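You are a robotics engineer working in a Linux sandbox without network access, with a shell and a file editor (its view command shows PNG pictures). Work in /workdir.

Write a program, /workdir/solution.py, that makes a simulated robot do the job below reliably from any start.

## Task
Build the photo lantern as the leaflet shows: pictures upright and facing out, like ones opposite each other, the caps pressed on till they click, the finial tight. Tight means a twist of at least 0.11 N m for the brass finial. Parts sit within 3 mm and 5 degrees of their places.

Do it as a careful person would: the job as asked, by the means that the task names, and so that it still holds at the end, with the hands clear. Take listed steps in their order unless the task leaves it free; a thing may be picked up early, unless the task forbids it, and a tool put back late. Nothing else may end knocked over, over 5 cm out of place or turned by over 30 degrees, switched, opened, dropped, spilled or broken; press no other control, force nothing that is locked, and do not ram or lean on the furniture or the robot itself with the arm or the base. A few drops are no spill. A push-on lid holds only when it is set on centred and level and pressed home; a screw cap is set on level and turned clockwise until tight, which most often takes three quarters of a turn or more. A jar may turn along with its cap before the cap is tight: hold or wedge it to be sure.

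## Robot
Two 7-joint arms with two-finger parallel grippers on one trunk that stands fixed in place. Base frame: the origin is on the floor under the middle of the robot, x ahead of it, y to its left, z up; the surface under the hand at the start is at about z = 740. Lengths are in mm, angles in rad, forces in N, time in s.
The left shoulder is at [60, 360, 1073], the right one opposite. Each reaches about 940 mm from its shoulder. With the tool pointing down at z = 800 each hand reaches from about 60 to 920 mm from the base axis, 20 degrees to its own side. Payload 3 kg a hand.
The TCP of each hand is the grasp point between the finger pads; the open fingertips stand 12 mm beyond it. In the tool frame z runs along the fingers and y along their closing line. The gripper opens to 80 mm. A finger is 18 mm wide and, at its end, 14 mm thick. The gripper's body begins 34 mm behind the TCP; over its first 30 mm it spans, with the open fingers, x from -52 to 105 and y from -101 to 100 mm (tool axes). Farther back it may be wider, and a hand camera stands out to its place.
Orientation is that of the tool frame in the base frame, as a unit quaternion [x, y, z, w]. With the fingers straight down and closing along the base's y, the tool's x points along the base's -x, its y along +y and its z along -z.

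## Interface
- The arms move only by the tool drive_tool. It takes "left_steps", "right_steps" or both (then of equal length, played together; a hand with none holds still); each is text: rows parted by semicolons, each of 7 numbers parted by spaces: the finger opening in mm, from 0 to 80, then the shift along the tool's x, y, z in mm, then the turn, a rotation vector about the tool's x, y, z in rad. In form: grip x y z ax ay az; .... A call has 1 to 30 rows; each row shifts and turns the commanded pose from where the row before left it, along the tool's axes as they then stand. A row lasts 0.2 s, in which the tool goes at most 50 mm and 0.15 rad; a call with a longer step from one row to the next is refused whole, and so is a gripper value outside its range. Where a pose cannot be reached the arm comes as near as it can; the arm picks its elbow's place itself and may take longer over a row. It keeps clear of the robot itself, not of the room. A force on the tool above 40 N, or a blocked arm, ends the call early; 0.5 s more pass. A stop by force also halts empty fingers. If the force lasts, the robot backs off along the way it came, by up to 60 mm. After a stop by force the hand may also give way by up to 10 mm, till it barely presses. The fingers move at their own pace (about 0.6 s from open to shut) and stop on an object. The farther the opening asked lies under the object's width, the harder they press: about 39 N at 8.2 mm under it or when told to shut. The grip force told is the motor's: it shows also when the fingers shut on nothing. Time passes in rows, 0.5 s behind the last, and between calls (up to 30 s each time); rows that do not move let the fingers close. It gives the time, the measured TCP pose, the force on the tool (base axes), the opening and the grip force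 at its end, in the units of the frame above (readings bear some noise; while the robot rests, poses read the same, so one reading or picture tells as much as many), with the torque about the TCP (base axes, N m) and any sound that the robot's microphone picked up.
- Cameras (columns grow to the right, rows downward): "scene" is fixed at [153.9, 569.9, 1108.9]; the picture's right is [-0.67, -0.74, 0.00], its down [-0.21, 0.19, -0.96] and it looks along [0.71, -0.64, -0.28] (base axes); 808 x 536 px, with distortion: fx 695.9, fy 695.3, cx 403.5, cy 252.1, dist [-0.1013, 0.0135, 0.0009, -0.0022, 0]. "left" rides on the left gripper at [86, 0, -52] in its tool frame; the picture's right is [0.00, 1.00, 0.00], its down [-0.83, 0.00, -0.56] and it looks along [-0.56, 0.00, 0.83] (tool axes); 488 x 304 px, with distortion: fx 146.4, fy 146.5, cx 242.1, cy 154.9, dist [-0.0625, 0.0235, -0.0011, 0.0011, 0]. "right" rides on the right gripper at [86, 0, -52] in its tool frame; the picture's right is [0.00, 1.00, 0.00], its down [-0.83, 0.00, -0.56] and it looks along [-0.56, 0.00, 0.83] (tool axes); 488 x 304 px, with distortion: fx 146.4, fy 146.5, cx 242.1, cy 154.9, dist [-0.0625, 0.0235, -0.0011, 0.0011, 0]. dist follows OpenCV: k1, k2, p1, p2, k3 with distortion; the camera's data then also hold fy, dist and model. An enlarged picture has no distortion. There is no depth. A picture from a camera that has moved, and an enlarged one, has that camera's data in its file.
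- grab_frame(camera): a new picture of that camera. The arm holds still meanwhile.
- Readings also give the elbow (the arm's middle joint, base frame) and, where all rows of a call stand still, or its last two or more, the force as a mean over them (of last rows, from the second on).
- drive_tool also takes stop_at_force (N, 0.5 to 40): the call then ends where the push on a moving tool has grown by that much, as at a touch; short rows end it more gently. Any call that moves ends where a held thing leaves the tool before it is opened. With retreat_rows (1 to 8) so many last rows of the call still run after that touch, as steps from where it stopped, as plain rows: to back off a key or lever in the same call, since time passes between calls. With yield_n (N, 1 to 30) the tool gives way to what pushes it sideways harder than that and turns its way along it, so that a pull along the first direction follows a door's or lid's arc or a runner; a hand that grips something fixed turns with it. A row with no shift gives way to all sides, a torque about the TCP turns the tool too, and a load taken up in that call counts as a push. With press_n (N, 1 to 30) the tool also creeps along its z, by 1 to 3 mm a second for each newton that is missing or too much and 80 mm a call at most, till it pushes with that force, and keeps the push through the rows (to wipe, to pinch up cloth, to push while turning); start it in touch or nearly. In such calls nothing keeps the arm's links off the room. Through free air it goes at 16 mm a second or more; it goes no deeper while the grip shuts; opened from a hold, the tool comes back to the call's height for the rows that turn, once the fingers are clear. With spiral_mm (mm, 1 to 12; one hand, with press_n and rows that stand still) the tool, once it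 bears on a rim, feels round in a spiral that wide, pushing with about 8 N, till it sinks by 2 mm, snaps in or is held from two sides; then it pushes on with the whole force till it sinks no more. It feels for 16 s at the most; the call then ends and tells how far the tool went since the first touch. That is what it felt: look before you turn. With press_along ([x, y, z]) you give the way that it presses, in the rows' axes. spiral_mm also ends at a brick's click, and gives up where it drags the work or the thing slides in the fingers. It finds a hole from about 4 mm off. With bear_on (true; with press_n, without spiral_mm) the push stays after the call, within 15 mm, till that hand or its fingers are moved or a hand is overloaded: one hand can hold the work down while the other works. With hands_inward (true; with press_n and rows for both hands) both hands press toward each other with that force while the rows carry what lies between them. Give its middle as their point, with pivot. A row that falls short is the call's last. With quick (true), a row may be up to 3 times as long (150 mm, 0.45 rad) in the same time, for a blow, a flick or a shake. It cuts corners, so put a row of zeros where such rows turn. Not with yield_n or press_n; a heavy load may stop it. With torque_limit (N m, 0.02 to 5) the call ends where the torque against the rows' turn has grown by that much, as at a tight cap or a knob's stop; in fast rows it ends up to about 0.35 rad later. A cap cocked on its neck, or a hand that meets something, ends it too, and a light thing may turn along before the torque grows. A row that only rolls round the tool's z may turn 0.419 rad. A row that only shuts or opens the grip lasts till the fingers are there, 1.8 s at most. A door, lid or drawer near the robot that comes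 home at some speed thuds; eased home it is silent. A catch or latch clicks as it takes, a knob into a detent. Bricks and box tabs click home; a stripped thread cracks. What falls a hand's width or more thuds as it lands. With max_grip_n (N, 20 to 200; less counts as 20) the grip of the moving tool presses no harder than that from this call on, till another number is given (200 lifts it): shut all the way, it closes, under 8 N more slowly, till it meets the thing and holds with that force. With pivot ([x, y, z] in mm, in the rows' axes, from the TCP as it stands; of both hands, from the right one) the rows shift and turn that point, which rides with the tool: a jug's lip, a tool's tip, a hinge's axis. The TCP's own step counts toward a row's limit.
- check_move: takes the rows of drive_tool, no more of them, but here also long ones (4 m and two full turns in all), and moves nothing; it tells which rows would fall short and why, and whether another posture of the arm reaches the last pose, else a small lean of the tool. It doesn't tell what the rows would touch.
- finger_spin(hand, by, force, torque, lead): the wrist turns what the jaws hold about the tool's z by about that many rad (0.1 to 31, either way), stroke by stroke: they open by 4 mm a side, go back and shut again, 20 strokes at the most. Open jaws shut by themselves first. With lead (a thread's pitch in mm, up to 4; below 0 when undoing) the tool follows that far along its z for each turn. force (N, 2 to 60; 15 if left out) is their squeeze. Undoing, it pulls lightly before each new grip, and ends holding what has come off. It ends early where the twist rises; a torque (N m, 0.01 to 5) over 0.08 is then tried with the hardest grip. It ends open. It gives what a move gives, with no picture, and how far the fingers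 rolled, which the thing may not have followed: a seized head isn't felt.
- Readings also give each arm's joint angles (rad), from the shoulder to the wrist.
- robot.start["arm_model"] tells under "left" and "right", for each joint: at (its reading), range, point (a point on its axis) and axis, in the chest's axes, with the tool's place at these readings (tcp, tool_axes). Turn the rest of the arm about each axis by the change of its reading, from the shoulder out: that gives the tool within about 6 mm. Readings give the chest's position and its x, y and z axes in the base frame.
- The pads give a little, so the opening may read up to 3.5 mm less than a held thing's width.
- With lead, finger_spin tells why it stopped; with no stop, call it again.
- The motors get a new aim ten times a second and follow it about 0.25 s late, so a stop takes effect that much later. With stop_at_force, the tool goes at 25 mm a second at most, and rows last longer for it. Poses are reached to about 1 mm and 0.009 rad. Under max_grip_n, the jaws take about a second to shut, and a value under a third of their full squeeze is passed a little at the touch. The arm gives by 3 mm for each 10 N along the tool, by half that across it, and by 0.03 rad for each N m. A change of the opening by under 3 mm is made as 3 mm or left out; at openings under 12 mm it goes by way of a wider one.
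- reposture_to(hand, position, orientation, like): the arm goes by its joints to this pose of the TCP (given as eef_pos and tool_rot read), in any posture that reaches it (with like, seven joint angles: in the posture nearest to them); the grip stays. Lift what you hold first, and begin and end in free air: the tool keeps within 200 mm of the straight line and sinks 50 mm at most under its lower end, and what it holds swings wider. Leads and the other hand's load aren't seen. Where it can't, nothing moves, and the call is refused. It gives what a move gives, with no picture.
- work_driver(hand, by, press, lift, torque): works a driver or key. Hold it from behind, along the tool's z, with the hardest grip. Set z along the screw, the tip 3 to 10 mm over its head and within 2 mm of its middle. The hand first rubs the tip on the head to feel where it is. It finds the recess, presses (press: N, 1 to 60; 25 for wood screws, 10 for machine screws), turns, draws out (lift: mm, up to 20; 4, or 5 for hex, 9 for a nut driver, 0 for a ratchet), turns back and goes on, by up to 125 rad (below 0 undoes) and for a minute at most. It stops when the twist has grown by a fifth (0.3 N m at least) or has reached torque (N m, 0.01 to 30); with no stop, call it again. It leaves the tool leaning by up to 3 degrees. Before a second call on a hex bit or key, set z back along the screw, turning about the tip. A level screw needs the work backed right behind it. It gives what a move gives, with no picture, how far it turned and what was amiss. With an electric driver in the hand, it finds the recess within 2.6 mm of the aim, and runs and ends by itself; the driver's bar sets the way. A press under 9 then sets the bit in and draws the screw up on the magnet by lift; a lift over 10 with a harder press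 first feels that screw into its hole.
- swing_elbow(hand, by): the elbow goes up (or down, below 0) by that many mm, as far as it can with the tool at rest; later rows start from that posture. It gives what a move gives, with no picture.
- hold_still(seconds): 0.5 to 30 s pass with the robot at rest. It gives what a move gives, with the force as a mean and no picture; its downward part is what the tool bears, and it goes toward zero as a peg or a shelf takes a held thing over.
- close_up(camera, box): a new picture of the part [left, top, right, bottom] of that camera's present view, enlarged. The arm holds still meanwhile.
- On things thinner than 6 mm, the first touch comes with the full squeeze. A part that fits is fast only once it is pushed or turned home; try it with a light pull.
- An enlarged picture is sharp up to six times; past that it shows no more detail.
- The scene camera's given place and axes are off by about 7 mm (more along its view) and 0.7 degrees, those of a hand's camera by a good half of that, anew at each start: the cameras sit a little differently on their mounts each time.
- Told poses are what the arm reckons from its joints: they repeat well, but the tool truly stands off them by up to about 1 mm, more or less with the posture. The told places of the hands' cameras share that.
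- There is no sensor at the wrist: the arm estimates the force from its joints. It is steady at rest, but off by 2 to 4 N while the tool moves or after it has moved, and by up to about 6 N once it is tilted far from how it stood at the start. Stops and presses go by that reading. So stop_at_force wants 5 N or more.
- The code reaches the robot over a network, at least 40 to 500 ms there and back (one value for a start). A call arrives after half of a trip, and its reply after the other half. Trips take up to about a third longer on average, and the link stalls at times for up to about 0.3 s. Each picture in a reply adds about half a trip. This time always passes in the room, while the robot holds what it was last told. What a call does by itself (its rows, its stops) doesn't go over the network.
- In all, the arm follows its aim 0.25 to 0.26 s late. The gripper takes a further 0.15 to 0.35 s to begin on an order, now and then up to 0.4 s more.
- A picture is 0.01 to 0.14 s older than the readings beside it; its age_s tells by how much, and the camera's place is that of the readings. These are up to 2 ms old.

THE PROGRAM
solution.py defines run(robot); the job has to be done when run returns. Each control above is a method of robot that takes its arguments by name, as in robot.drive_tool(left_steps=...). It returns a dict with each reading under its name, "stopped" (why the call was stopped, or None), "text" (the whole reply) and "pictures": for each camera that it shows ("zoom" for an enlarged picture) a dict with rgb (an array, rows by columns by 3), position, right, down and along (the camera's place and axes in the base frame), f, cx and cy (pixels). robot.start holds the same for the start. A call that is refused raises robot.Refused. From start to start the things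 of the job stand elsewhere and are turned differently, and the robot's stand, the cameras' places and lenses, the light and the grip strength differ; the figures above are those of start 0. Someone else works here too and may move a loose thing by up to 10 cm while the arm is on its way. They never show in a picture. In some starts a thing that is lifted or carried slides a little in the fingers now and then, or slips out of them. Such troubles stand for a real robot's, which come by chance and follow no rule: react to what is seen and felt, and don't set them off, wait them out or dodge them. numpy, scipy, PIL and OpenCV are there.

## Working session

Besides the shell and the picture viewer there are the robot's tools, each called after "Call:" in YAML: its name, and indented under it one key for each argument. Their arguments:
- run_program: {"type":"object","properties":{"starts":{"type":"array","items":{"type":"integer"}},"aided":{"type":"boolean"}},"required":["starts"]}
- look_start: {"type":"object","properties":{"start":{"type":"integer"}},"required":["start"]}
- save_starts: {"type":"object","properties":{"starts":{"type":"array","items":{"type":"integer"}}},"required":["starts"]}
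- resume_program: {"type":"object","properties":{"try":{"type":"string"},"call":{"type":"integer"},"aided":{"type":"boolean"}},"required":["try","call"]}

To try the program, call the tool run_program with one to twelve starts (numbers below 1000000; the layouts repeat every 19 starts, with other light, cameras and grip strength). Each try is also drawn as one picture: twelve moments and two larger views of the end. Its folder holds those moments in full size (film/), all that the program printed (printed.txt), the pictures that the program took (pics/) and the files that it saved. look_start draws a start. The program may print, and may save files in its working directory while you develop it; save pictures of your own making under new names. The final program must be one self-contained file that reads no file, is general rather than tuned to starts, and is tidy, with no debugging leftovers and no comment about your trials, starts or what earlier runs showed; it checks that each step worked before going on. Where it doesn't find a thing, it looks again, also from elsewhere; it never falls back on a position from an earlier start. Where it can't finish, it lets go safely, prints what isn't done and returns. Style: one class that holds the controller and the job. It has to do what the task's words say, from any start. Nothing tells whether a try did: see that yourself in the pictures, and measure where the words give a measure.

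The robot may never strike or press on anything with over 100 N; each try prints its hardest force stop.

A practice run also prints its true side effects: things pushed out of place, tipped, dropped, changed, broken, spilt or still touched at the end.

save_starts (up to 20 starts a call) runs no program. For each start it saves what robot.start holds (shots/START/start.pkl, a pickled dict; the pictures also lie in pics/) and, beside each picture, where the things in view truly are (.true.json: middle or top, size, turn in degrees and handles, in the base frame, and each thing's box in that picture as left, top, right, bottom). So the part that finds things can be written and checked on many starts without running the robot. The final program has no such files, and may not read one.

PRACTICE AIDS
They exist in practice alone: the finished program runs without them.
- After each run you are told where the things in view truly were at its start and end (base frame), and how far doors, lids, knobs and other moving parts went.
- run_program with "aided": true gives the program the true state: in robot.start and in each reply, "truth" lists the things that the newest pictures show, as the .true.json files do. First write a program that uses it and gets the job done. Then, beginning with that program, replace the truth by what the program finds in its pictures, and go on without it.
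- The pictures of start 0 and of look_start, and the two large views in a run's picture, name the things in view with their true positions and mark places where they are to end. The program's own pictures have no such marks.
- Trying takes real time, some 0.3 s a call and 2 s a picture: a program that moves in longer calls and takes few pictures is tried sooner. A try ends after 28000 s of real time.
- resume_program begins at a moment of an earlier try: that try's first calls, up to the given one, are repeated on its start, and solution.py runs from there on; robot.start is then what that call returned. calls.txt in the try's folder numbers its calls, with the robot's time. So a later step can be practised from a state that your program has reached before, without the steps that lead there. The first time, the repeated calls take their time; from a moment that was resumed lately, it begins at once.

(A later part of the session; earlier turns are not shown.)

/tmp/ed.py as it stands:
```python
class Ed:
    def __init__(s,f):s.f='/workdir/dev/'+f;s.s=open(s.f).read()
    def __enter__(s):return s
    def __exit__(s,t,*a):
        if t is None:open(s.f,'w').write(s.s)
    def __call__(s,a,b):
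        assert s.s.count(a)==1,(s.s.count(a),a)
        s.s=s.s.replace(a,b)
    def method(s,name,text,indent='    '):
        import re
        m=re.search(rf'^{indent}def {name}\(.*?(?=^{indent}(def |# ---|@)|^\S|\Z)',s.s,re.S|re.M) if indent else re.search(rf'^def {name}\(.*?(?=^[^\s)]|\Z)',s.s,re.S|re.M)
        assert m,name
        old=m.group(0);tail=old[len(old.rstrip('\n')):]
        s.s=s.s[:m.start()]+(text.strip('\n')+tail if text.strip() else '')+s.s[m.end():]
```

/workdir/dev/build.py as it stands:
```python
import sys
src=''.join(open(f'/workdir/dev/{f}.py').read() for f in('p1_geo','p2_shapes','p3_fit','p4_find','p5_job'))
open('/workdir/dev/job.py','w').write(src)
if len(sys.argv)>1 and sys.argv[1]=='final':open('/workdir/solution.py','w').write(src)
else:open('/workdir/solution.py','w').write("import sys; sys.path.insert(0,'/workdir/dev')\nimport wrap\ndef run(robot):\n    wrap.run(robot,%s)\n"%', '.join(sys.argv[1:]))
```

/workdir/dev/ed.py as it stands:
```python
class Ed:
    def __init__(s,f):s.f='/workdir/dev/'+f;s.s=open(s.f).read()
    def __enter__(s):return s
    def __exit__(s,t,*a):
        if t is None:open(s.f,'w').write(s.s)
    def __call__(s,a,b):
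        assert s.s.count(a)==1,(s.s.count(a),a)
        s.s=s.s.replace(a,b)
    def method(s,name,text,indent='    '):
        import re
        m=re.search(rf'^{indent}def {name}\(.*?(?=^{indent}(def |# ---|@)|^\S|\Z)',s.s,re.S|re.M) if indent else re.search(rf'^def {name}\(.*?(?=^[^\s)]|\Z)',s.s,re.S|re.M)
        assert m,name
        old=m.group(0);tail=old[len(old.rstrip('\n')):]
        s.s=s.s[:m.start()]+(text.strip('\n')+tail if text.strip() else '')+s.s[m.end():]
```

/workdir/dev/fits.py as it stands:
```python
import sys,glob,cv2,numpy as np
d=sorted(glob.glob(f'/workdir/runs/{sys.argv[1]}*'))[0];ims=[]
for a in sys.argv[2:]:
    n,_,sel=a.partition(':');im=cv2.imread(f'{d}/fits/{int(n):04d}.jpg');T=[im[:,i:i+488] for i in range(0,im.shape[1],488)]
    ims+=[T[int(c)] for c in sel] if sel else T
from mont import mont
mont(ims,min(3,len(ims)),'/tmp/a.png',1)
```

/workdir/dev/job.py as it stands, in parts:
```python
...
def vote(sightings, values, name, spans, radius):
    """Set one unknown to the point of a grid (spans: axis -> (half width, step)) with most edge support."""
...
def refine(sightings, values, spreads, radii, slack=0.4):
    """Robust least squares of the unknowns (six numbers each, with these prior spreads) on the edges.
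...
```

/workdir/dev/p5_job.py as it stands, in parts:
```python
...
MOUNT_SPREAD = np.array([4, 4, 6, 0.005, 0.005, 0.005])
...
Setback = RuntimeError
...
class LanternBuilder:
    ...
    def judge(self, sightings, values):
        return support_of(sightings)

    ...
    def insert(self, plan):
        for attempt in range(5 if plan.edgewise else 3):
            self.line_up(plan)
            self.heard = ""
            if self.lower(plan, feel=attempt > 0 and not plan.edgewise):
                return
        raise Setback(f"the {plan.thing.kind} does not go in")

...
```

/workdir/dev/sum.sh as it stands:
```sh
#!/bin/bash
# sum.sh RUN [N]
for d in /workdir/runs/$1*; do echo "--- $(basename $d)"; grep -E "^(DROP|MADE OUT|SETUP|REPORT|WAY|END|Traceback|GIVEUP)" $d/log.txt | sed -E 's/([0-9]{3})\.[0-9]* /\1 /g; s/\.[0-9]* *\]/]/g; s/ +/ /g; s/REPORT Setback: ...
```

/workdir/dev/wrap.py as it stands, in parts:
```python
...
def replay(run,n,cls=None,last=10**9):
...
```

```bash
cd /workdir/dev; for s in 142 146 147 150 151; do ./sum.sh 046_start$s 60; done
```

```text
--- 046_start142
DROP tube 3 of 14
the tube has slipped out. #143
SAW tube at [676 289 775] #173 tube [676 289 776] lean 0 head 155 sup 0.79 fit27
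DROP post 4 of 17
the post has slipped out. #280
SAW post at [ 896 -226 749] #330 post [ 879 -219 760] lean 90 head -114 sup 0.75 fit48
SETUP none post
SETUP push post right at [ 834 -268 767] yaw 120 tilt -20 by [14.51 13.77 0]
SAW post at [ 894 -206 760] #449 post [ 889 -208 760] lean 90 head -107 sup 0.73 fit63
SETUP none post
SETUP push post right at [ 853 -209 782] yaw 135 tilt -50 by [34.87 3.06 0]
SAW post at [ 923 -205 749] #492 post [ 919 -212 748 ] lean 90 head -89 sup 0.79 fit64
SETUP none post
SETUP push post right at [ 914 -146 767 ] yaw 180 tilt -50 by [ 0.86 -34.99 0]
SAW post at [ 919 -247 749 ] #539 post [ 919 -250 748] lean 90 head -90 sup 0.79 fit65
SETUP none post
SETUP push post right at [ 890 -237 770] yaw 15 tilt 30 by [18.44 -7.75 0]
SAW post at [ 937 -258 749] #579 post [ 930 -255 748] lean 90 head -87 sup 0.79 fit66
SETUP none post
SETUP push post right at [ 901 -195 764] yaw 165 tilt -40 by [ 8.69 -18.02 0]
SAW post at [ 939 -273 749] #623 post [ 936 -266 748] lean 90 head -87 sup 0.79 fit67
SETUP none post
SETUP push post right at [ 908 -206 765] yaw 180 tilt -40 by [ 8.54 -18.08 0]
SAW post at [ 945 -284 749] #668 post [ 940 -271 748] lean 90 head -88 sup 0.77 fit68
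SETUP none post
SETUP push post right at [ 916 -332 765] yaw 180 tilt -40 by [ 7.11 18.69 0]
SAW post at [ 947 -252 749] #713 post [ 943 -265 747] lean 90 head -88 sup 0.79 fit69
SETUP none post
SETUP push post right at [ 915 -205 767] yaw 165 tilt -40 by [ 8.27 -18.21 0]
SAW post at [ 951 -283 749] #757 post [ 947 -273 747] lean 90 head -89 sup 0.75 fit70
no post stands ready to be taken. #757
SAW post at [ 947 -273 747] #785 post [ 946 -273 749] lean 90 head -89 sup 0.77 fit71
SETUP none post
SETUP push post right at [ 919 -212 765] yaw 180 tilt -40 by [ 7.98 -18.34 0]
SAW post at [ 954 -291 749] #830 post [ 948 -277 748 ] lean 90 head -90 sup 0.79 fit72
SETUP none post
SETUP push post right at [ 923 -338 755] yaw 195 tilt -40 by [ 7.53 18.53 0]
SAW post at [ 955 -258 749] #876 post [ 953 -274 749] lean 90 head -82 sup 0.79 fit73
SETUP none post
SETUP push post right at [ 919 -217 768] yaw 195 tilt -40 by [ 10.12 -17.25 0]
SAW post at [ 963 -291 749] #922 post [ 955 -276 748] lean 90 head -82 sup 0.77 fit74
SETUP none post
no grip reaches the post. #922
SAW post at [ 955 -276 748] #950 post [ 956 -277 748] lean 90 head -82 sup 0.79 fit75
SETUP none post
no grip reaches the post. #950
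SAW post at [ 956 -277 748] #978 post [ 956 -277 747] lean 90 head 98 sup 0.79 fit76
SETUP none post
no grip reaches the post. #978
GIVEUP post
DROP dog 6 of 14
the dog has slipped out. #1012
SAW dog at [774 354 741] #1063 dog [756 341 763 ] lean 90 head -140 sup 0.88 fit81
SETUP dog left cost 37.7 yaw -140 tilt -15 at [769 352 778] > yaw -120 tilt -15 at [628 294 756] lean 90 None
SAW dog at [620 279 744] #1143 dog [620 280 741] lean 90 head -119 sup 0.77 fit90
SETUP dog left cost 7.0 yaw -119 tilt -50 at [611 265 757 ] > yaw -3 tilt 40 at [747 341 808] lean 90 rack
SAW dog at [763 341 791] #1205 dog [762 340 791 ] lean 0 head 146 sup 0.84 fit96
DROP hills 1 of 15
the hills has slipped out. #1337
SAW hills at [851 369 791] #1371 hills [852 368 791] lean 1 head 8 sup 0.84 fit117
--- 046_start146
DROP tube 1 of 13
the tube has slipped out. #137
SAW tube at [700 274 767] #185 tube [700 268 779] lean 68 head 4 sup 0.84 fit25
SETUP tube left cost 33.3 yaw 4 tilt 20 at [719 269 787] > yaw -120 tilt 0 at [620 260 769] lean 88 None
the tube has slipped out. #201
SAW tube at [631 276 806] #234 tube [626 267 766] lean 90 head -121 sup 0.83 fit28
SETUP tube left cost 5.7 yaw -121 tilt -60 at [616 250 766] > yaw -90 tilt 30 at [620 260 794] lean 0 None
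SAW tube at [620 259 774 ] #267 tube [620 259 774] lean 0 head 51 sup 0.74 fit30
the tube has slipped out. #275
SAW tube at [614 247 774] #305 tube [615 246 774] lean 0 head -77 sup 0.75 fit33
DROP post 0 of 12
the post has slipped out. #414
SAW post at [ 846 -202 797 ] #446 post [ 847 -202 798] lean 0 head 156 sup 0.76 fit52
SAW dog at [836 190 790] #595 dog [836 190 790] lean 0 head 59 sup 0.82 fit77
DROP dog 7 of 12
the dog has slipped out. #611
SAW dog at [772 264 770] #663 dog [785 264 762] lean 89 head -149 sup 0.85 fit81
SETUP dog left cost 39.7 yaw -149 tilt 6 at [785 264 775] > yaw -120 tilt 5 at [620 280 753] lean 90 None
SAW dog at [620 280 741] #743 dog [619 280 740] lean 90 head -120 sup 0.83 fit91
SETUP dog left cost 7.5 yaw -120 tilt -50 at [611 265 755] > yaw 1 tilt 40 at [731 300 807] lean 90 rack
SAW dog at [748 299 791] #806 dog [747 300 790] lean 1 head 9 sup 0.76 fit97
DROP hills 10 of 17
the hills has slipped out. #925
SAW hills at [856 110 740] #976 hills [840 112 755] lean 100 head -39 sup 0.84 fit116
SETUP none hills
WAY post [-25. 0. 0]
SAW hills at [840 112 755] #1028 hills [840 111 755] lean 100 head -39 sup 0.83 fit119
SETUP none hills
SETUP push hills left at [810 174 776] yaw -135 tilt -20 by [ 16.91 -30.65 0]
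SAW hills at [857 81.3 755] #1070 hills [850 90.16 751] lean 99 head -47 sup 0.87 fit120
SETUP none hills
WAY post [-19.15 16.07 0]
SAW hills at [850 90.16 751] #1122 hills [850 90.25 751] lean 99 head -47 sup 0.86 fit123
SETUP none hills
SETUP push hills left at [878 149 771] yaw -45 tilt 30 by [-14.45 -31.88 0]
SAW hills at [835 58.37 740] #1164 hills [845 79.46 740] lean 90 head -45 sup 0.75 fit124
SETUP none hills
no grip reaches the hills. #1164
SAW hills at [845 79.46 740] #1197 hills [845 79.35 740] lean 90 head -45 sup 0.76 fit125
SETUP none hills
no grip reaches the hills. #1197
SAW hills at [845 79.35 740] #1230 hills [845 79.36 740] lean 90 head -45 sup 0.75 fit126
SETUP none hills
no grip reaches the hills. #1230
GIVEUP hills
REPORT The lantern is built. #1234
END real 2024 cpu 281
--- 046_start147
DROP post 8 of 12
the post has slipped out. #310
SAW post at [914 72. 749] #363 post [915 72.69 749] lean 90 head 167 sup 0.74 fit54
SETUP none post
WAY post [-23.49 -8.55 0]
SAW post at [915 72.69 749] #411 post [915 72.81 749] lean 90 head 167 sup 0.74 fit57
SETUP none post
no grip reaches the post. #411
SAW post at [915 72.81 749] #439 post [915 72.59 749] lean 90 head 167 sup 0.75 fit58
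SETUP none post
no grip reaches the post. #439
SAW post at [915 72.59 749] #467 post [915 72.47 749] lean 90 head 167 sup 0.75 fit59
SETUP none post
no grip reaches the post. #467
GIVEUP post
DROP dog 4 of 11
the dog has slipped out. #559
SAW dog at [796 144 771] #611 dog [773 143 763] lean 90 head 179 sup 0.86 fit73
SETUP none dog
WAY post [ -4.34 -24.62 0]
SAW dog at [773 143 763] #663 dog [773 143 763] lean 91 head 179 sup 0.85 fit76
SETUP dog left cost 37.6 yaw -1 tilt 1 at [773 143 775] > yaw 60 tilt 0 at [620 320 754] lean 90 None
SAW dog at [619 320 746] #694 dog [619 320 741] lean 90 head -120 sup 0.81 fit78
SETUP dog left cost 6.7 yaw -120 tilt -50 at [603 292 756] > yaw 0 tilt 40 at [801 147 824] lean 90 rack
the dog has slipped out. #707
SAW dog at [616 322 887] #745 None
SAW dog at [610 420 771] #777 dog [616 441 741] lean 90 head 117 sup 0.73 fit81
SETUP dog left cost 39.7 yaw -63 tilt -25 at [631 411 756] > yaw 60 tilt -25 at [636 328 756] lean 90 None
SAW dog at [620 300 740] #809 dog [619 299 741] lean 90 head -121 sup 0.70 fit83
SETUP dog left cost 6.7 yaw -121 tilt -50 at [602 271 756] > yaw 0 tilt 40 at [800 147 824 ] lean 90 rack
SAW dog at [815 147 791] #873 dog [816 147 791] lean 0 head 16 sup 0.85 fit88
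DROP hills 1 of 12
the hills has slipped out. #944
SAW hills at [814 260 791 ] #978 hills [814 260 791] lean 1 head 176 sup 0.79 fit101
DROP hills 5 of 12
the hills has slipped out. #991
SAW hills at [816 60. 771] #1043 hills [821 64.76 763] lean 84 head -117 sup 0.85 fit123
SETUP none hills
WAY post [-19.15 -16.07 0]
SAW hills at [821 64.76 763] #1145 hills [822 65.25 764] lean 83 head -117 sup 0.84 fit135
SETUP none hills
no grip reaches the hills. #1145
SAW hills at [822 65.25 764] #1178 hills [822 64.89 764] lean 84 head -117 sup 0.86 fit136
SETUP none hills
no grip reaches the hills. #1178
SAW hills at [822 64.89 764] #1211 hills [822 64.97 764] lean 83 head -117 sup 0.87 fit137
SETUP none hills
no grip reaches the hills. #1211
SAW hills at [822 64.97 764] #1244 hills [822 64.9 764] lean 84 head -117 sup 0.86 fit138
SETUP none hills
no grip reaches the hills. #1244
GIVEUP hills
REPORT The lantern is built. #1248
END real 1652 cpu 229
--- 046_start150
WAY hills [-40. 0. 0]
DROP hills 7 of 12
the hills has slipped out. #552
SAW hills at [678 196 741] #603 hills [678 196 741 ] lean 90 head -153 sup 0.75 fit92
SETUP hills left cost 39.3 yaw -153 tilt 10 at [678 196 755] > yaw -120 tilt 10 at [620 300 755] lean 90 None
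SAW hills at [620 299 741] #632 hills [619 299 741 ] lean 90 head -120 sup 0.78 fit94
SETUP hills left cost 6.3 yaw -120 tilt -50 at [611 284 756] > yaw 11 tilt 40 at [807 317 808] lean 90 rack
SAW hills at [823 319 790] #695 hills [822 320 791 ] lean 0 head -68 sup 0.81 fit100
DROP frame 7 of 15
the frame has slipped out. #760
SAW frame at [ 713 -222 751] #791 frame [ 717 -223 749] lean 3 head 6 sup 0.81 fit111
WAY frame [-11. -19.05 0]
DROP cap 9 of 11
the cap has slipped out. #1016
the cap is not in the lantern. #1043
no cap stands ready to be taken. #1119
SAW cap at [ 674 -110 747] #1164 None
no cap stands ready to be taken. #1202
GIVEUP cap
DROP finial 1 of 11
the finial has slipped out. #1274
SAW finial at [695 -94.83 753] #1304 finial [699 -92.84 750] lean 117 head 32 sup 0.80 fit164
SETUP finial right cost 50.1 yaw 122 tilt 20 at [697 -93.84 756] > yaw 0 tilt 20 at [ 620 -160 755] lean 117 None
SAW finial at [ 620 -161 749] #1330 finial [ 607 -166 749] lean 117 head -49 sup 0.76 fit166
SETUP finial right cost 17.5 yaw -49 tilt -55 at [ 604 -163 755] > yaw 90 tilt 30 at [ 620 -160 755] lean 32 None
the hand does not get down to the finial. #1343
SAW finial at [ 608 -167 749 ] #1375 finial [ 607 -166 750] lean 117 head -49 sup 0.77 fit169
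SETUP finial right cost 16.9 yaw 131 tilt 30 at [ 604 -163 757] > yaw -30 tilt -55 at [ 620 -160 755] lean 32 None
SAW finial at [ 613 -156 761] #1409 finial [ 625 -169 752] lean 1 head -171 sup 0.71 fit171
REPORT The lantern is built. #1455
END real 2914 cpu 409
--- 046_start151
DROP post 6 of 9
the post has slipped out. #179
the post is not in the lantern. #208
SAW post at [ 916 -182 786] #256 None
SAW post at [ 910 -210 786] #266 post [ 894 -204 798 ] lean 0 head 116 sup 0.63 fit34
SAW post at [852 468 749] #296 None
SAW post at [ 890 -196 786] #308 post [ 893 -204 798] lean 0 head 120 sup 0.63 fit34
SAW post at [ 906 -130 786] #337 post [ 889 -147 798] lean 0 head -130 sup 0.68 fit34
SAW post at [ 882 -176 786] #347 post [ 890 -148 787] lean 0 head 148 sup 0.56 fit34
the post is not where it was. #477
SAW post at [908 -22. 786] #525 None
SAW post at [910 -66. 786] #535 None
SAW post at [850 468 749] #566 None
SAW post at [ 896 -206 786] #578 None
SAW post at [ 904 -164 786] #607 None
SAW post at [668 464 749] #619 None
no post stands ready to be taken. #619
SAW post at [ 914 -176 786] #663 None
SAW post at [ 886 -176 786] #673 None
SAW post at [ 896 -208 786] #701 None
SAW post at [ 892 -160 786] #711 None
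SAW post at [898 -34. 786] #740 None
SAW post at [874 -72. 786] #750 None
no post stands ready to be taken. #750
SAW post at [882 -32. 786] #797 None
SAW post at [ 916 -142 786] #807 None
SAW post at [ 894 -182 786] #835 None
SAW post at [ 896 -208 786] #845 None
SAW post at [858 468 749] #877 None
SAW post at [874 -70. 786] #890 None
no post stands ready to be taken. #890
GIVEUP post
DROP dog 1 of 11
the dog has slipped out. #974
SAW dog at [848 180 771] #1026 dog [871 186 752 ] lean 106 head -13 sup 0.79 fit72
SETUP dog left cost 43.7 yaw -193 tilt -14 at [875 185 767] > yaw 60 tilt -30 at [620 280 757] lean 90 None
SAW dog at [620 280 745 ] #1059 dog [619 278 741] lean 90 head -121 sup 0.78 fit74
SETUP dog left cost 6.8 yaw -121 tilt -50 at [602 249 756] > yaw -13 tilt 40 at [806 200 824] lean 90 rack
SAW dog at [821 197 791] #1130 dog [822 197 791] lean 0 head 150 sup 0.86 fit80
DROP roof 9 of 10
the roof has slipped out. #1540
the roof is not in the lantern. #1572
SAW roof at [842 456 760] #1619 None
SAW roof at [656 448 760] #1629 None
SAW roof at [636 462 760] #1657 None
SAW roof at [784 -16. 766] #1670 None
SAW roof at [680 462 766] #1703 None
SAW roof at [ 542 -246 760] #1715 None
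no roof stands ready to be taken. #1715
SAW roof at [842 454 760] #1763 None
SAW roof at [658 448 760] #1773 None
SAW roof at [636 466 760] #1801 None
SAW roof at [784 -16. 766] #1814 None
SAW roof at [680 462 766] #1847 None
SAW roof at [868 460 766] #1857 None
no roof stands ready to be taken. #1857
GIVEUP roof
DROP finial 8 of 11
the finial has slipped out. #1886
the finial is not in the lantern. #1918
```

```bash
cd /workdir/runs; for d in 046*; do echo $d $(stat -c %y $d/rec.txt | cut -c12-19) $(stat -c %y $d/log.txt | cut -c12-19) $(tail -1 $d/log.txt); done; nproc; cd ../dev; for s in 140 141 143 145 148 149; do ./sum.sh 046_start$s 60 | grep -v "^SAW.*sup 0.[789]"; done
```

```text
046_start140 09:13:08 09:47:04 END real 2037 cpu 192
046_start141 09:13:18 09:48:01 END real 2084 cpu 302
046_start142 09:13:29 09:47:30 END real 2042 cpu 299
046_start143 09:13:30 09:40:09 END real 1600 cpu 133
046_start144 09:13:18 09:14:20 END real 63 cpu 3
046_start145 09:13:08 09:43:38 END real 1831 cpu 186
046_start146 09:13:18 09:47:01 END real 2024 cpu 281
046_start147 09:13:30 09:41:01 END real 1652 cpu 229
046_start148 09:13:17 09:57:43 END real 2667 cpu 238
046_start149 09:13:08 09:57:33 END real 2666 cpu 275
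046_start150 09:13:29 10:02:02 END real 2914 cpu 409
046_start151 09:13:08 10:14:54 END real 3707 cpu 893
2
--- 046_start140
DROP post 1 of 11
the post has slipped out. #190
DROP post 7 of 11
the post has slipped out. #279
SETUP none post
WAY post [-4.34 24.62 0]
SETUP post right cost 69.0 yaw 129 tilt 0 at [774 -85.61 762] > yaw 180 tilt 0 at [620 -80. 763] lean 89 None
SETUP post left cost 11.4 yaw -0 tilt 30 at [594 -79.64 755] > yaw -120 tilt -60 at [640 220 812] lean 180 None
DROP dog 2 of 13
the dog has slipped out. #585
SETUP dog left cost 37.9 yaw 11 tilt 21 at [809 335 778] > yaw -105 tilt 20 at [635 323 756] lean 90 None
SETUP dog left cost 7.1 yaw -107 tilt -50 at [631 307 757] > yaw 11 tilt 40 at [841 228 824] lean 90 rack
the hills is not where it was. #822
DROP hills 5 of 17
the hills has slipped out. #932
SETUP hills left cost 8.6 yaw -157 tilt -45 at [820 319 779] > yaw 8 tilt 45 at [863 344 808 ] lean 90 rack
REPORT The lantern is built. #1121
END real 2037 cpu 192
--- 046_start141
DROP light 2 of 12
the light has slipped out. #99
DROP post 3 of 11
the post has slipped out. #327
DROP dog 4 of 12
the dog has slipped out. #516
DROP hills 8 of 16
the hills has slipped out. #614
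SETUP none hills
SETUP push hills left at [790 174 768] yaw -60 tilt 10 by [-0.66 19.99 0]
SETUP none hills
SETUP push hills left at [806 321 762 ] yaw -0 tilt 0 by [-30.33 -79.41 0]
SETUP none hills
SETUP push hills left at [711 230 776] yaw -15 tilt -10 by [ 14.57 -13.7 0]
SETUP none hills
WAY post [ -7.81 -44.32 0]
SETUP none hills
SETUP push hills left at [794 230 763] yaw 15 tilt 10 by [ 0.95 -19.98 0]
SETUP hills left cost 42.2 yaw -87 tilt 24 at [797 111 772] > yaw 60 tilt 25 at [656 308 756] lean 90 None
the fingers missed the hills. #932
SETUP none hills
WAY post [ -4.34 -24.62 0]
SETUP none hills
SETUP push hills left at [812 207 766] yaw 0 tilt 0 by [ -6.91 -18.77 0]
SETUP none hills
SETUP push hills left at [722 118 771] yaw -120 tilt 10 by [19.99 -0.49 0]
SETUP none hills
SETUP push hills left at [768 185 775] yaw -60 tilt 0 by [ 29.44 -46.46 0]
SETUP hills left cost 39.3 yaw -68 tilt 19 at [822 94.88 761] > yaw -90 tilt 25 at [640 280 756] lean 90 None
SETUP hills left cost 6.5 yaw -90 tilt -50 at [640 261 756] > yaw 7 tilt 40 at [825 299 807] lean 90 rack
SETUP hills left cost 39.5 yaw 7 tilt 40 at [825 298 790] > yaw 75 tilt -50 at [640 340 756] lean 90 None
SETUP hills left cost 6.3 yaw -105 tilt -50 at [635 322 756] > yaw 7 tilt 40 at [825 298 807] lean 90 rack
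no hills stands ready to be taken. #1349
SAW hills at [904 338 770] #1399 None
SAW hills at [936 348 740] #1413 None
REPORT The lantern is built. #1511
END real 2084 cpu 302
--- 046_start143
the tube has slipped out. #135
SETUP tube left cost 9.6 yaw 88 tilt -40 at [650 358 768] > yaw -90 tilt 45 at [620 220 796] lean 5 None
DROP post 2 of 18
the post has slipped out. #396
SAW post at [ 842 -307 797] #428 post [ 835 -302 791] lean 16 head 12 sup 0.60 fit59
DROP dog 9 of 13
the dog has slipped out. #542
SETUP dog left cost 40.6 yaw -148 tilt -20 at [830 152 785] > yaw -120 tilt -40 at [611 305 756 ] lean 90 None
SETUP dog left cost 7.8 yaw -121 tilt -45 at [604 294 756 ] > yaw 1 tilt 45 at [813 197 824] lean 90 rack
DROP hills 3 of 17
the hills has slipped out. #752
DROP hills 7 of 9
the hills has slipped out. #817
the hills is not in the lantern. #847
SETUP hills left cost 38.8 yaw -0 tilt 5 at [835 336 780] > yaw -120 tilt 25 at [636 308 756] lean 90 None
SETUP hills left cost 8.0 yaw 76 tilt -43 at [703 201 772] > yaw 1 tilt 40 at [812 309 823] lean 86 rack
SETUP hills left cost 6.2 yaw -120 tilt -50 at [611 264 756] > yaw 1 tilt 40 at [811 309 808] lean 90 rack
REPORT The lantern is built. #1182
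END real 1600 cpu 133
--- 046_start145
DROP light 7 of 11
the light has slipped out. #117
DROP post 5 of 11
the post has slipped out. #331
SAW post at [802 -78. 749] #381 post [805 -80.22 748 ] lean 90 head -139 sup 0.56 fit51
SETUP none post
WAY post [-22.5 38.97 0]
SETUP none post
WAY post [-25. 0. 0]
SETUP post right cost 37.2 yaw 41 tilt -0 at [785 -97.56 752] > yaw 0 tilt 0 at [620 140 753] lean 90 None
SETUP post right cost 8.2 yaw 0 tilt 30 at [621 139 756] > yaw 150 tilt -60 at [620 140 812] lean 0 None
DROP dog 2 of 12
the dog has slipped out. #700
SETUP dog left cost 37.7 yaw 8 tilt 1 at [791 184 776] > yaw 60 tilt 0 at [620 320 754] lean 90 None
SETUP dog left cost 8.0 yaw -120 tilt -50 at [603 292 756] > yaw 8 tilt 40 at [716 287 824] lean 90 rack
DROP hills 4 of 11
the hills has slipped out. #913
SETUP hills right cost 49.2 yaw 187 tilt -51 at [655 159 758] > yaw 240 tilt -45 at [603 251 757] lean 90 None
SETUP hills left cost 6.3 yaw -120 tilt -50 at [612 264 756] > yaw 7 tilt 40 at [804 299 808] lean 90 rack
REPORT The lantern is built. #1185
END real 1831 cpu 186
--- 046_start148
WAY hills [-40. 0. 0]
DROP dog 3 of 12
the dog has slipped out. #391
SETUP dog left cost 37.2 yaw -9 tilt 20 at [716 267 765] > yaw 60 tilt 5 at [660 340 755] lean 90 None
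SETUP dog left cost 6.9 yaw -120 tilt -50 at [643 310 757] > yaw -8 tilt 40 at [755 266 824] lean 90 rack
the hills is not where it was. #639
DROP frame 2 of 13
the frame has slipped out. #785
DROP cap 4 of 9
the cap has slipped out. #909
DROP roof 5 of 10
the roof has slipped out. #1097
SAW roof at [ 787 -119 767] #1130 roof [ 792 -118 766] lean 0 head -42 sup 0.61 fit156
REPORT The lantern is built. #1218
END real 2667 cpu 238
--- 046_start149
DROP post 3 of 17
the post has slipped out. #280
the frame has slipped out. #619
DROP cap 1 of 9
the cap has slipped out. #721
the roof has slipped out. #945
the roof is not where it was. #983
DROP roof 2 of 11
the roof has slipped out. #1023
DROP finial 4 of 12
the finial has slipped out. #1099
SAW finial at [603 -95.77 753] #1129 finial [600 -96.98 751] lean 116 head 172 sup 0.66 fit163
SETUP finial left cost 16.1 yaw -8 tilt 30 at [604 -97.59 757] > yaw -120 tilt -55 at [660 220 755] lean 31 None
REPORT The lantern is built. #1224
END real 2666 cpu 275
```

```bash
cd /workdir/dev; python3 fits.py 046_start144 1 2; cat p3_fit.py; grep -n "def finger_marks" -A22 p2_shapes.py
```

```text
# ---------------------------------------------------------------- fitting shapes to pictures

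def make_view(picture, camera, tool_at=None):
    """An undistorted picture with its camera's told pose and its light, warmth and green channels."""
    told, tool = pose(picture["position"]), None
    told[:3, :3] = Rotation.from_matrix(np.array([picture[k] for k in ("right", "down", "along")]).T).as_matrix()
    if tool_at is not None:
        tool = told @ inv(CAMERA_MOUNT)
        tool[:3, 3] = tool_at
        told = tool @ CAMERA_MOUNT
    rgb = picture["rgb"].astype(np.float32)
    mix = np.array([[1 / 3, 1 / 3, 1 / 3], [0.5, 0, -0.5], [-0.25, 0.5, -0.25]], np.float32)
    return Record(camera=camera, told=told, T=told, tool=tool, f=picture["f"], rgb=rgb,
                  centre=np.array([picture["cx"], picture["cy"]]), size=np.array(rgb.shape[1::-1]),
                  channels=cv2.GaussianBlur(rgb @ mix.T, (0, 0), 0.8))


def project(view, points):
    """Pixels and depths of points in the base frame."""
    local = place(inv(view.T), points)
    depth = local[..., 2]
    return view.centre + view.f * local[..., :2] / np.maximum(depth, 1.0)[..., None], depth


def sample(image, pixels):
    pixels = pixels.astype(np.float32)
    return cv2.remap(image, pixels[..., 0], pixels[..., 1], cv2.INTER_LINEAR, borderMode=cv2.BORDER_REPLICATE)


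def sighting(view, shape, T, moves, others=()):
    """A shape expected at T in a view. moves: (unknown's name, its frame, sign); others may hide it."""
    return Record(view=view, shape=shape, T=T, moves=list(moves), others=list(others))


def moved(s, values):
    T = s.T
    for name, frame, sign in s.moves:
        step = pose(values[name][:3], values[name][3:])
        T = frame @ (step if sign > 0 else inv(step)) @ inv(frame) @ T
    return pose(T[:3, 3], turn_of(T))


def scan_edges(s, values, radius):
    """How strong an edge the picture shows at each pixel across the shape's expected edges."""
    view, T = s.view, moved(s, values)
    eye = view.T[:3, 3]
    scale = view.f / max(np.linalg.norm(T[:3, 3] - eye), 60.0)
    local, ways, tone = outline(s.shape, place(inv(T), eye), max(0.7, 7 / scale))
    points = place(T, local)
    pixels, depth = project(view, points)
    keep = (depth > 20) & (pixels > 4).all(axis=1) & (pixels < view.size - 5).all(axis=1)
    for shape, U in s.others:
        if keep.any():
            back = inv(U)
            ends = points[keep] - 2.5 * unit(points[keep] - eye)
            keep[keep] = ~blocked(shape, place(back, eye), place(back, ends), -0.3)
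    if keep.sum() < 3:
        return None
    local, points, pixels, depth, tone = local[keep], points[keep], pixels[keep], depth[keep], tone[keep]
    along = unit(project(view, points + 0.1 * ways[keep] @ T[:3, :3].T)[0] - pixels)
    normal = np.c_[-along[:, 1], along[:, 0]]
    reach = np.maximum(radius * view.f / depth, 2.0)
    half = int(min(reach.max(), 120)) + 3
    offsets = np.arange(-half, half + 1)
    line = pixels[:, None] + offsets[None, :, None] * normal[:, None]
    profile = np.mean([sample(view.channels, line + d * along[:, None]) for d in (-2.5, -1.2, 0, 1.2, 2.5)], axis=0)
    slope = np.gradient(profile, axis=1)
    signed = np.maximum((slope * tone[:, None]).sum(axis=2), 0)
    strength = np.where(tone.any(axis=1)[:, None], signed, np.linalg.norm(slope, axis=2))
    return Record(sighting=s, local=local, pixels=pixels, normal=normal, reach=reach, offsets=offsets,
                  strength=strength, scale=view.f / depth, outer=tone.any(axis=1))


def edge_slopes(scan, values, columns):
    """The edges' present offsets in pixels, and how these change with each unknown."""
    s = scan.sighting
    points = place(moved(s, values), scan.local)
    pixels, depth = project(s.view, points)
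    ray = (pixels - s.view.centre) / s.view.f
    push = np.c_[scan.normal, -(scan.normal * ray).sum(axis=1)] @ s.view.T[:3, :3].T * (s.view.f / depth)[:, None]
    J = np.zeros((len(points), 6 * len(columns)))
    for name, frame, sign in s.moves:
        k = 6 * columns.index(name)
        J[:, k:k + 3] += sign * push @ frame[:3, :3]
        J[:, k + 3:k + 6] += sign * np.cross(points - frame[:3, 3], push) @ frame[:3, :3]
    return ((pixels - scan.pixels) * scan.normal).sum(axis=1), J


def pick_edges(scan):
    """For each edge point the offset of the likeliest edge in the picture, and how clear that is."""
    g, rows = scan.strength, np.arange(len(scan.strength))
    peak = (g >= np.roll(g, 1, axis=1)) & (g > np.roll(g, -1, axis=1))
    nearness = scan.offsets / scan.reach[:, None]
    merit = np.where(peak & (np.abs(nearness) <= 1), g / (g + 12) * np.exp(-0.7 * nearness ** 2), 0)
    merit[:, [0, -1]] = 0
    k = np.clip(merit.argmax(axis=1), 1, g.shape[1] - 2)
    before, best, after = g[rows, k - 1], g[rows, k], g[rows, k + 1]
    offset = scan.offsets[k] + np.clip(0.5 * (after - before) / np.maximum(2 * best - before - after, 1e-6), -1, 1)
    return offset, np.where(merit.max(axis=1) > 0, best ** 2 / (best ** 2 + 3.0 ** 2), 0)


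def vote(sightings, values, name, spans, radius):
    """Set one unknown to the point of a grid (spans: axis -> (half width, step)) with most edge support."""
    columns = list(values)
    axes = [np.arange(-int(w / d), int(w / d) + 1) * d for w, d in spans.values()]
    grid = np.array(list(itertools.product(*axes)), np.float32)
    support = np.zeros(len(grid))
    for s in sightings:
        scan = scan_edges(s, values, radius)
        if scan is None:
            continue
        J = edge_slopes(scan, values, columns)[1][:, [6 * columns.index(name) + axis for axis in spans]]
        blur = 0.4 * np.abs(J * [d for _, d in spans.values()]).max(axis=1).mean()
        clear = ndimage.maximum_filter1d(scan.strength / (scan.strength + 8), 1 + 2 * int(blur), axis=1)
        clear = ndimage.gaussian_filter1d(clear, max(blur, 0.7), axis=1)
        some = np.arange(0, len(J), 1 + len(J) // 400)
        k = np.clip(np.rint(grid @ J[some].T).astype(int) - scan.offsets[0], 0, len(scan.offsets) - 1)
        support += clear[some, k].sum(axis=1) * len(J) / len(some)
    values[name][list(spans)] += grid[support.argmax()]


def refine(sightings, values, spreads, radii, slack=0.4):
    """Robust least squares of the unknowns (six numbers each, with these prior spreads) on the edges.

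    Leaves in each sighting how many edge points it has and what share of them lie within slack mm of an edge.
    """
    columns = [name for name in values if any(name == move[0] for s in sightings for move in s.moves)]
    spread = np.maximum(np.concatenate([spreads[name] for name in columns]), 1e-7)
    x = np.concatenate([values[name] for name in columns])
    H = np.eye(len(x))
    for radius in radii:
        scans = [scan for scan in (scan_edges(s, values, radius) for s in sightings) if scan is not None]
        picks = [pick_edges(scan) for scan in scans]
        for s in sightings:
            s.count, s.share = 0, 0.0
        for tolerance in (0.5, 0.3, 0.2):
            H, g = np.eye(len(x)), -x / spread
            for scan, (offset, clarity) in zip(scans, picks):
                now, J = edge_slopes(scan, values, columns)
                miss = offset - now
                weight = clarity / (1 + (miss / np.maximum(tolerance * scan.reach, 0.6)) ** 2) / 2.0 ** 2
                J = J * spread
                H += J.T @ (J * weight[:, None])
                g += J.T @ (miss * weight)
                good = (np.abs(miss) < np.maximum(slack * scan.scale, 1.0)) & (clarity > 0.3)
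                counted = scan.outer if scan.outer.sum() >= 10 else np.ones(len(good), bool)
                scan.sighting.count, scan.sighting.share = int(counted.sum()), float(good[counted].mean())
            x = x + np.linalg.solve(H, g) * spread
            values.update({name: x[6 * i:6 * i + 6].copy() for i, name in enumerate(columns)})
    doubt = np.sqrt(np.diag(np.linalg.inv(H))) * spread
    return {name: doubt[6 * i:6 * i + 6] for i, name in enumerate(columns)}


def support_of(sightings, blind=0.0, unseen=0):
    """The share of the expected edges, and so many more, that the pictures bear out; blind if next to none shows."""
    total = sum(s.count for s in sightings)
    return sum(s.count * s.share for s in sightings) / (total + unseen) if total >= 12 else blind


71:def finger_marks(opening):
72-    """The two faces of each dark finger pad that a hand's camera sees, with their clear edges."""
73-    parts = []
74-    for s in (1, -1):
75-        def at(x, y, z):
76-            return x, s * (opening / 2 + y), z
77-        front = block((8.75, 8.8), sorted((s * opening / 2, s * (opening / 2 + 9.45))), (-6.3, 9.2), DARK)
78-        front.lines = [(at(8.8, 9.45, -4.5), at(8.8, 9.45, 8)), (at(8.8, 2, 9.2), at(8.8, 8, 9.2))]
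79-        back = block((-8.1, 8.8), sorted((s * opening / 2, s * (opening / 2 + 8.1))), (-6.3, -6.25), DARK)
80-        back.lines = [(at(7, 8.1, -6.3), at(-7, 8.1, -6.3)), (at(-8.1, 1.5, -6.3), at(-8.1, 7, -6.3))]
81-        parts += [front, back]
82-    return parts
83-
84-
85-def skin(shape):
86-    """Points all over a shape's surface, for clearance checks."""
87-    points = [edge_points(part, np.array([0.0, 0.0, 1e4]), 4.0)[0] for part in shape]
88-    for part in shape:
89-        for planes, (x, y, r, k) in zip(np.array(part.planes, float), part.cones):
90-            z0, z1 = -planes[0, 3], planes[1, 3]
91-            step = 4.0 if z1 - z0 < 150 else 12.0
92-            for z in np.linspace(z0, z1, 2 + int((z1 - z0) / step)):
93-                if r < 1e3:
```

View /tmp/a.png

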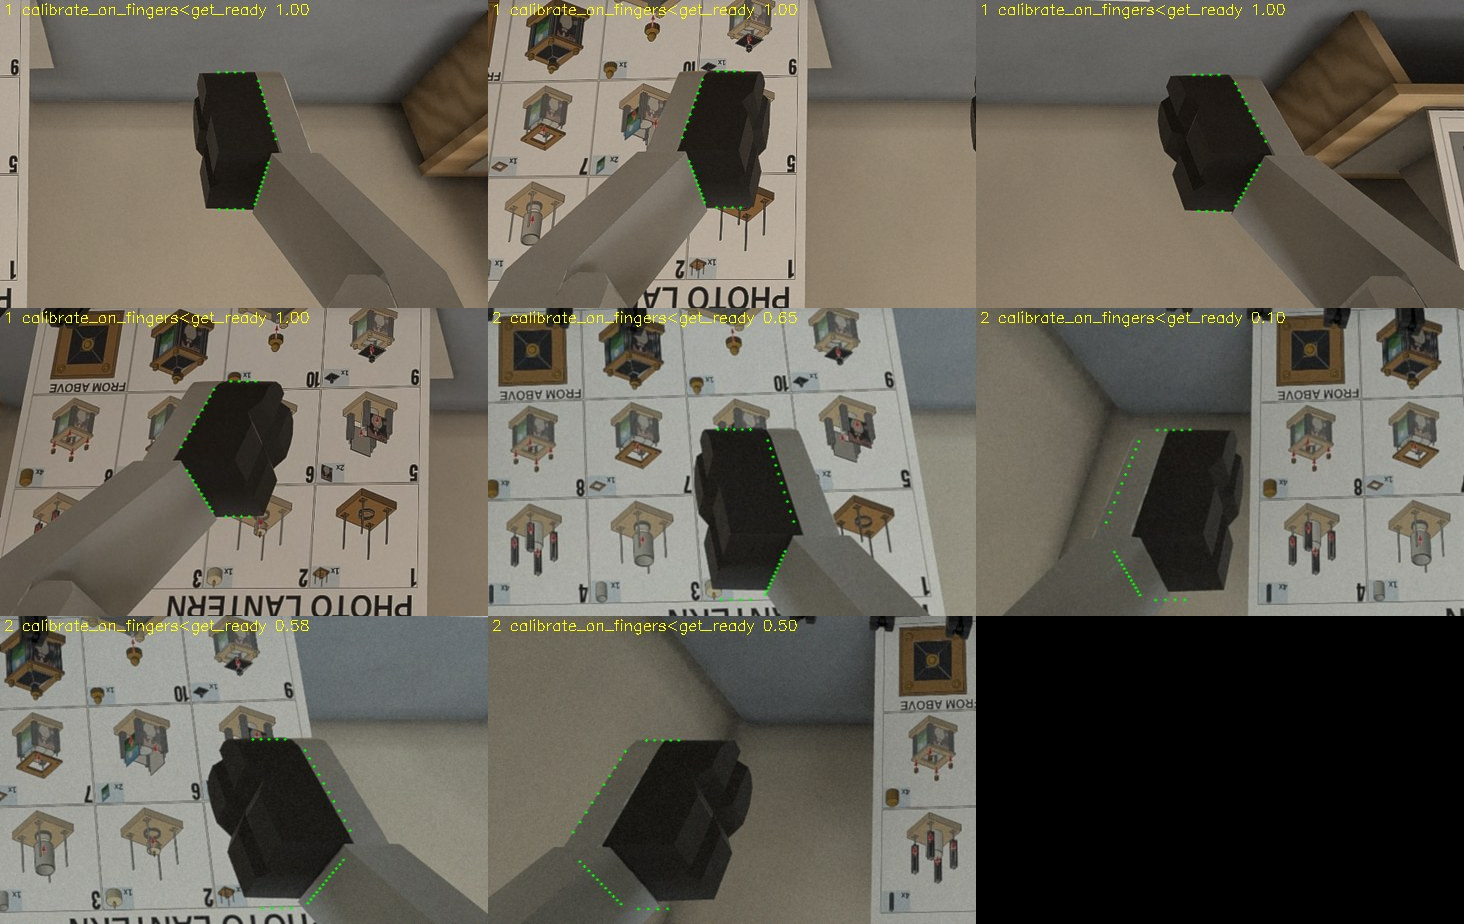

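```bash
cd /workdir/dev; cp -r p*.py wrap.py /tmp/ 2>/dev/null; mkdir -p bak5; cp p*.py wrap.py bak5/; cat > /tmp/e.py <<'E'
import sys;sys.path.insert(0,'/workdir/dev')
from ed import Ed
with Ed('p5_job.py') as e:
    e('''        values = {"mount": np.zeros(6)}
        for s in sightings:
            s.view.T = s.view.told
        vote(sightings, values, "mount", {0: (12.8, 0.8), 1: (12.8, 0.8), 2: (19.5, 1.5)}, 22)
        refine(sightings, values, {"mount": MOUNT_SPREAD}, (2, 1.5, 1, 0.6))
        if self.judge(sightings, values) < 0.7:
            raise Setback(f"the {hand.name} camera does not show the fingers")
        self.mounts[hand.name] = values["mount"]
        return sightings
''','''        for s in sightings:
            s.view.T = s.view.told
        best = (0.7, None)
        for depth in range(-20, 21, 5):
            values = {"mount": np.array([0.0, 0, depth, 0, 0, 0])}
            vote(sightings, values, "mount", {0: (14.4, 0.8), 1: (14.4, 0.8), 2: (3, 1)}, 22)
            refine(sightings, values, {"mount": MOUNT_SPREAD}, (2, 1.5, 1, 0.6))
            best = max(best, (self.judge(sightings, values), values["mount"]), key=first)
        if best[1] is None:
            raise Setback(f"the {hand.name} camera does not show the fingers")
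        self.mounts[hand.name] = best[1]
        return sightings
''')
E
python3 /tmp/e.py; python3 build.py; cat > /tmp/r.py <<'E'
import sys;sys.path.insert(0,'/workdir/dev')
from wrap import *
b=replay('046_start144',0,last=19)
E
python3 /tmp/r.py; grep fit /workdir/runs/rep/log.txt | cut -c1-150; grep -h "calibrate_on_fingers<get_ready [01]" /workdir/runs/04[356]*/log.txt | sed 's/.*mount=//' | sort -u -k3,3n | awk '{print $0}' | cut -c1-30 | paste - - - - | head -20; ls /workdir/rec | wc -l
```

```text
END 20 reposture_to reposture_to
  fit1 calibrate_on_fingers<get_ready 0.30 l0.26/42 l0.33/21 l0.43/21 l0.24/21 mount=[-12.99  -4.65 -20.16   0.06  -3.29  -2.31]
  fit2 calibrate_on_fingers<get_ready 0.28 l0.38/21 l0.52/27 l0.00/21 l0.14/21 mount=[  8.25  -8.64 -16.62   1.07   1.72   0.74]
  fit3 calibrate_on_fingers<get_ready 0.19 l0.04/23 l0.10/29 l0.13/23 l0.52/23 mount=[10.06 -1.88 -9.3  -0.05  1.34 -1.08]
  fit4 calibrate_on_fingers<get_ready 1.00 l1.00/27 l1.00/27 l1.00/27 l1.00/27 mount=[ 1.95  1.56  2.08  0.35 -0.53 -2.26]
  fit5 calibrate_on_fingers<get_ready 1.00 l1.00/27 l1.00/27 l1.00/27 l1.00/27 mount=[ 1.95  1.56  2.08  0.35 -0.53 -2.26]
  fit6 calibrate_on_fingers<get_ready 1.00 l1.00/27 l1.00/27 l1.00/27 l1.00/27 mount=[ 1.95  1.56  2.08  0.35 -0.53 -2.26]
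  fit7 calibrate_on_fingers<get_ready 0.33 l0.04/28 l0.36/28 l0.70/27 l0.22/27 mount=[ 4.7   3.33  6.93 -0.1   2.51  3.86]
  fit8 calibrate_on_fingers<get_ready 0.16 l0.13/30 l0.10/30 l0.13/30 l0.27/30 mount=[ 1.87 13.15 10.41 -1.75  0.18 -0.26]
  fit9 calibrate_on_fingers<get_ready 0.24 l0.15/39 l0.50/32 l0.13/31 l0.19/31 mount=[-12.34   5.55  17.72  -0.18  -0.88   1.68]
  fit10 calibrate_on_fingers<get_ready 0.17 r0.17/42 r0.38/21 r0.14/21 r0.00/21 mount=[-13.19  -4.82 -15.17   0.49  -1.34   1.26]
  fit11 calibrate_on_fingers<get_ready 0.21 r0.26/42 r0.43/21 r0.10/21 r0.00/21 mount=[-13.58  -3.51 -12.79   0.43  -1.36   1.24]
  fit12 calibrate_on_fingers<get_ready 0.35 r0.70/23 r0.35/46 r0.35/23 r0.00/23 mount=[ 14.72   5.9  -11.78  -1.28   2.48   0.16]
  fit13 calibrate_on_fingers<get_ready 0.32 r0.25/48 r0.38/24 r0.71/24 r0.00/24 mount=[-13.7   -8.94  -3.18   1.03  -1.61   0.66]
  fit14 calibrate_on_fingers<get_ready 0.22 r0.00/30 r0.17/24 r0.75/24 r0.00/24 mount=[ -8.8  -11.38  -1.08   1.46  -0.94   0.35]
  fit15 calibrate_on_fingers<get_ready 0.29 r0.48/29 r0.11/27 r0.52/27 r0.04/26 mount=[-6.96 -6.21  4.04  1.1  -1.14 -0.26]
  fit16 calibrate_on_fingers<get_ready 1.00 r1.00/29 r1.00/29 r1.00/29 r1.00/29 mount=[ 1.27 -2.6  14.42 -0.48  6.73  2.28]
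  fit17 calibrate_on_fingers<get_ready 1.00 r1.00/29 r1.00/29 r1.00/29 r1.00/29 mount=[ 1.27 -2.59 14.42 -0.48  6.73  2.28]
  fit18 calibrate_on_fingers<get_ready 0.62 r0.19/31 r0.87/30 r0.57/30 r0.87/30 mount=[ 0.75 -0.98 17.81  0.29 -8.93  5.79]
[-1.1  -3.26 -8.96  0.71 -3.53	[-1.9   1.48 -8.24 -0.86  0.71	[-3.04 -0.74 -6.94 -0.39 -0.6 	[-0.04  0.96 -6.76 -0.48 -2.62
[-5.12 -0.76 -6.75  0.45 -0.8 	[-1.18  1.06 -6.1  -0.29  0.18	[-2.31 -2.51 -6.05  0.64 -1.22	[-4.42  1.81 -5.37 -0.86  2.49
[-0.45  1.59 -3.77 -0.39 -0.29	[ 6.16 -3.49 -4.92  0.23  1.67	[-1.89  3.5  -3.02 -0.13  0.53	[ 1.22 -2.98  7.42  0.75 -0.09
[ 2.92 -2.8  -1.81  0.15  4.13	[-0.69 -3.22 -2.1   0.26 -2.77	[-5.23  2.35 -1.76  0.13  3.08	[ 4.24 -1.57  6.65  0.2  -2.07
[ 3.79 -1.52 -8.57  0.09  0.19	[-1.27  2.48 -1.29 -0.76  2.18	[ 3.48 -0.85 18.37  0.92  4.07	[ 3.52 -0.83 18.4   0.89  3.51
[ 3.53 -0.82 18.4   0.78  3.21	[ 2.88 -0.41 -2.77  0.23 -0.53	[-0.96 -3.02 -0.33  0.45  0.17	[ 4.97 -0.26  2.19 -0.13 -0.87
[ 2.77 -0.23 -1.47 -0.08  1.06	[ 1.3   0.52  8.58 -0.63  1.09	[ 1.85  0.92 -6.86  0.01 -0.  	[ 1.7   0.95 -4.32 -0.3   1.36
[-2.29  0.64  1.   -0.71 -4.36	[-4.73 -0.63  1.2  -0.21  0.67	[ 2.09  1.37 -7.72 -0.1   1.35	[ 0.18  1.49  6.71  0.45  1.19
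[ 1.99  1.55  2.09  0.27 -0.85	[ 1.95  1.56  2.08  0.36 -0.53	[-3.29  0.04  1.66  0.01  3.16	[ -1.94   1.73 -10.39  -0.7   
[-0.3   2.54  2.02 -0.22  2.79	[ 0.32  2.04 -8.03 -0.66 -0.68	[ 2.06  2.05 -0.16  0.37  2.43	[-0.57  2.55  2.14 -1.6  -3.59
[-0.51 -0.72  2.41  0.16 -0.86	[-3.18  2.76  2.97 -0.09  1.41	[ 4.02  3.27 -3.74 -0.81 -1.21	[ 0.66  3.47  1.14 -0.6   4.4 
[-1.96 -3.63  3.98  1.06  2.97	[-5.91  2.62  5.07 -0.99 -1.49	[-0.71 -2.11  7.84  0.37  1.35	
24
```

```bash
cd /workdir/dev; ls /workdir/runs/046_start14[267]/setup* /workdir/runs/046_start141/setup* | xargs -n1 basename | tr '\n' ' '; cat top.py; python3 top.py 046_start142/setup330 046_start146/setup976 046_start146/setup1164 046_start147/setup363 046_start147/setup1043 046_start141/setup666
```

```text
setup1019.pkl setup1061.pkl setup1102.pkl setup1143.pkl setup1176.pkl setup1239.pkl setup1278.pkl setup715.pkl setup755.pkl setup796.pkl setup836.pkl setup880.pkl setup922.pkl setup968.pkl setup1112.pkl setup1143.pkl setup409.pkl setup449.pkl setup492.pkl setup539.pkl setup579.pkl setup623.pkl setup668.pkl setup713.pkl setup785.pkl setup830.pkl setup876.pkl setup922.pkl setup950.pkl setup978.pkl setup1028.pkl setup1070.pkl setup1122.pkl setup1164.pkl setup1197.pkl setup1230.pkl setup185.pkl setup234.pkl setup712.pkl setup743.pkl setup976.pkl setup1102.pkl setup1145.pkl setup1178.pkl setup1211.pkl setup1244.pkl setup363.pkl setup411.pkl setup439.pkl setup467.pkl setup611.pkl setup663.pkl setup694.pkl setup777.pkl setup809.pkl import sys;sys.path.insert(0,'/workdir/dev')
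from wrap import *
def top(things,name=''):
    im=np.full((460,860,3),255,np.uint8)
    for t in sorted(things,key=lambda t:place(t.T,SKINS[t.kind])[:,2].max()):
        c=dict(dog=(200,0,200),hills=(0,160,0),rack=(120,180,220),board=(120,180,220),base=(60,120,200),leaflet=(220,220,220),cap=(0,200,255),finial=(0,120,255)).get(t.kind,(60,60,60))
        if t.kind in STEPS and has_fallen(t):c=(0,0,255)
        for x,y,z in place(t.T,SKINS[t.kind]):cv2.circle(im,(int(430-y),int(1000-x)),1,c,-1)
    for y in range(-400,401,100):cv2.putText(im,str(y),(420-y,455),0,.35,(0,0,0))
    for x in range(600,1000,100):cv2.putText(im,str(x),(0,1000-x),0,.35,(0,0,0))
    cv2.putText(im,name,(30,14),0,.5,(0,0,0));return im
if __name__=='__main__':
    ims=[top(pickle.load(open(f,'rb'))['things'],f[14:]) for a in sys.argv[1:] for f in sorted(glob.glob(f'/workdir/runs/{a}.pkl'))]
    if len(ims)%2 and len(ims)>1:ims.append(ims[0]*0)
    im=ims[0] if len(ims)==1 else np.vstack([np.hstack(ims[i:i+2]) for i in range(0,len(ims),2)])
    cv2.imwrite('/tmp/a.png',im if len(ims)==1 else cv2.resize(im,None,fx=.7,fy=.7,interpolation=cv2.INTER_AREA))
```

```bash
cd /workdir/dev; python3 top.py 046_start142/setup409 046_start146/setup976 046_start146/setup1164 046_start147/setup363 046_start147/setup1102 046_start141/setup715
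```

```text
(no output)
```

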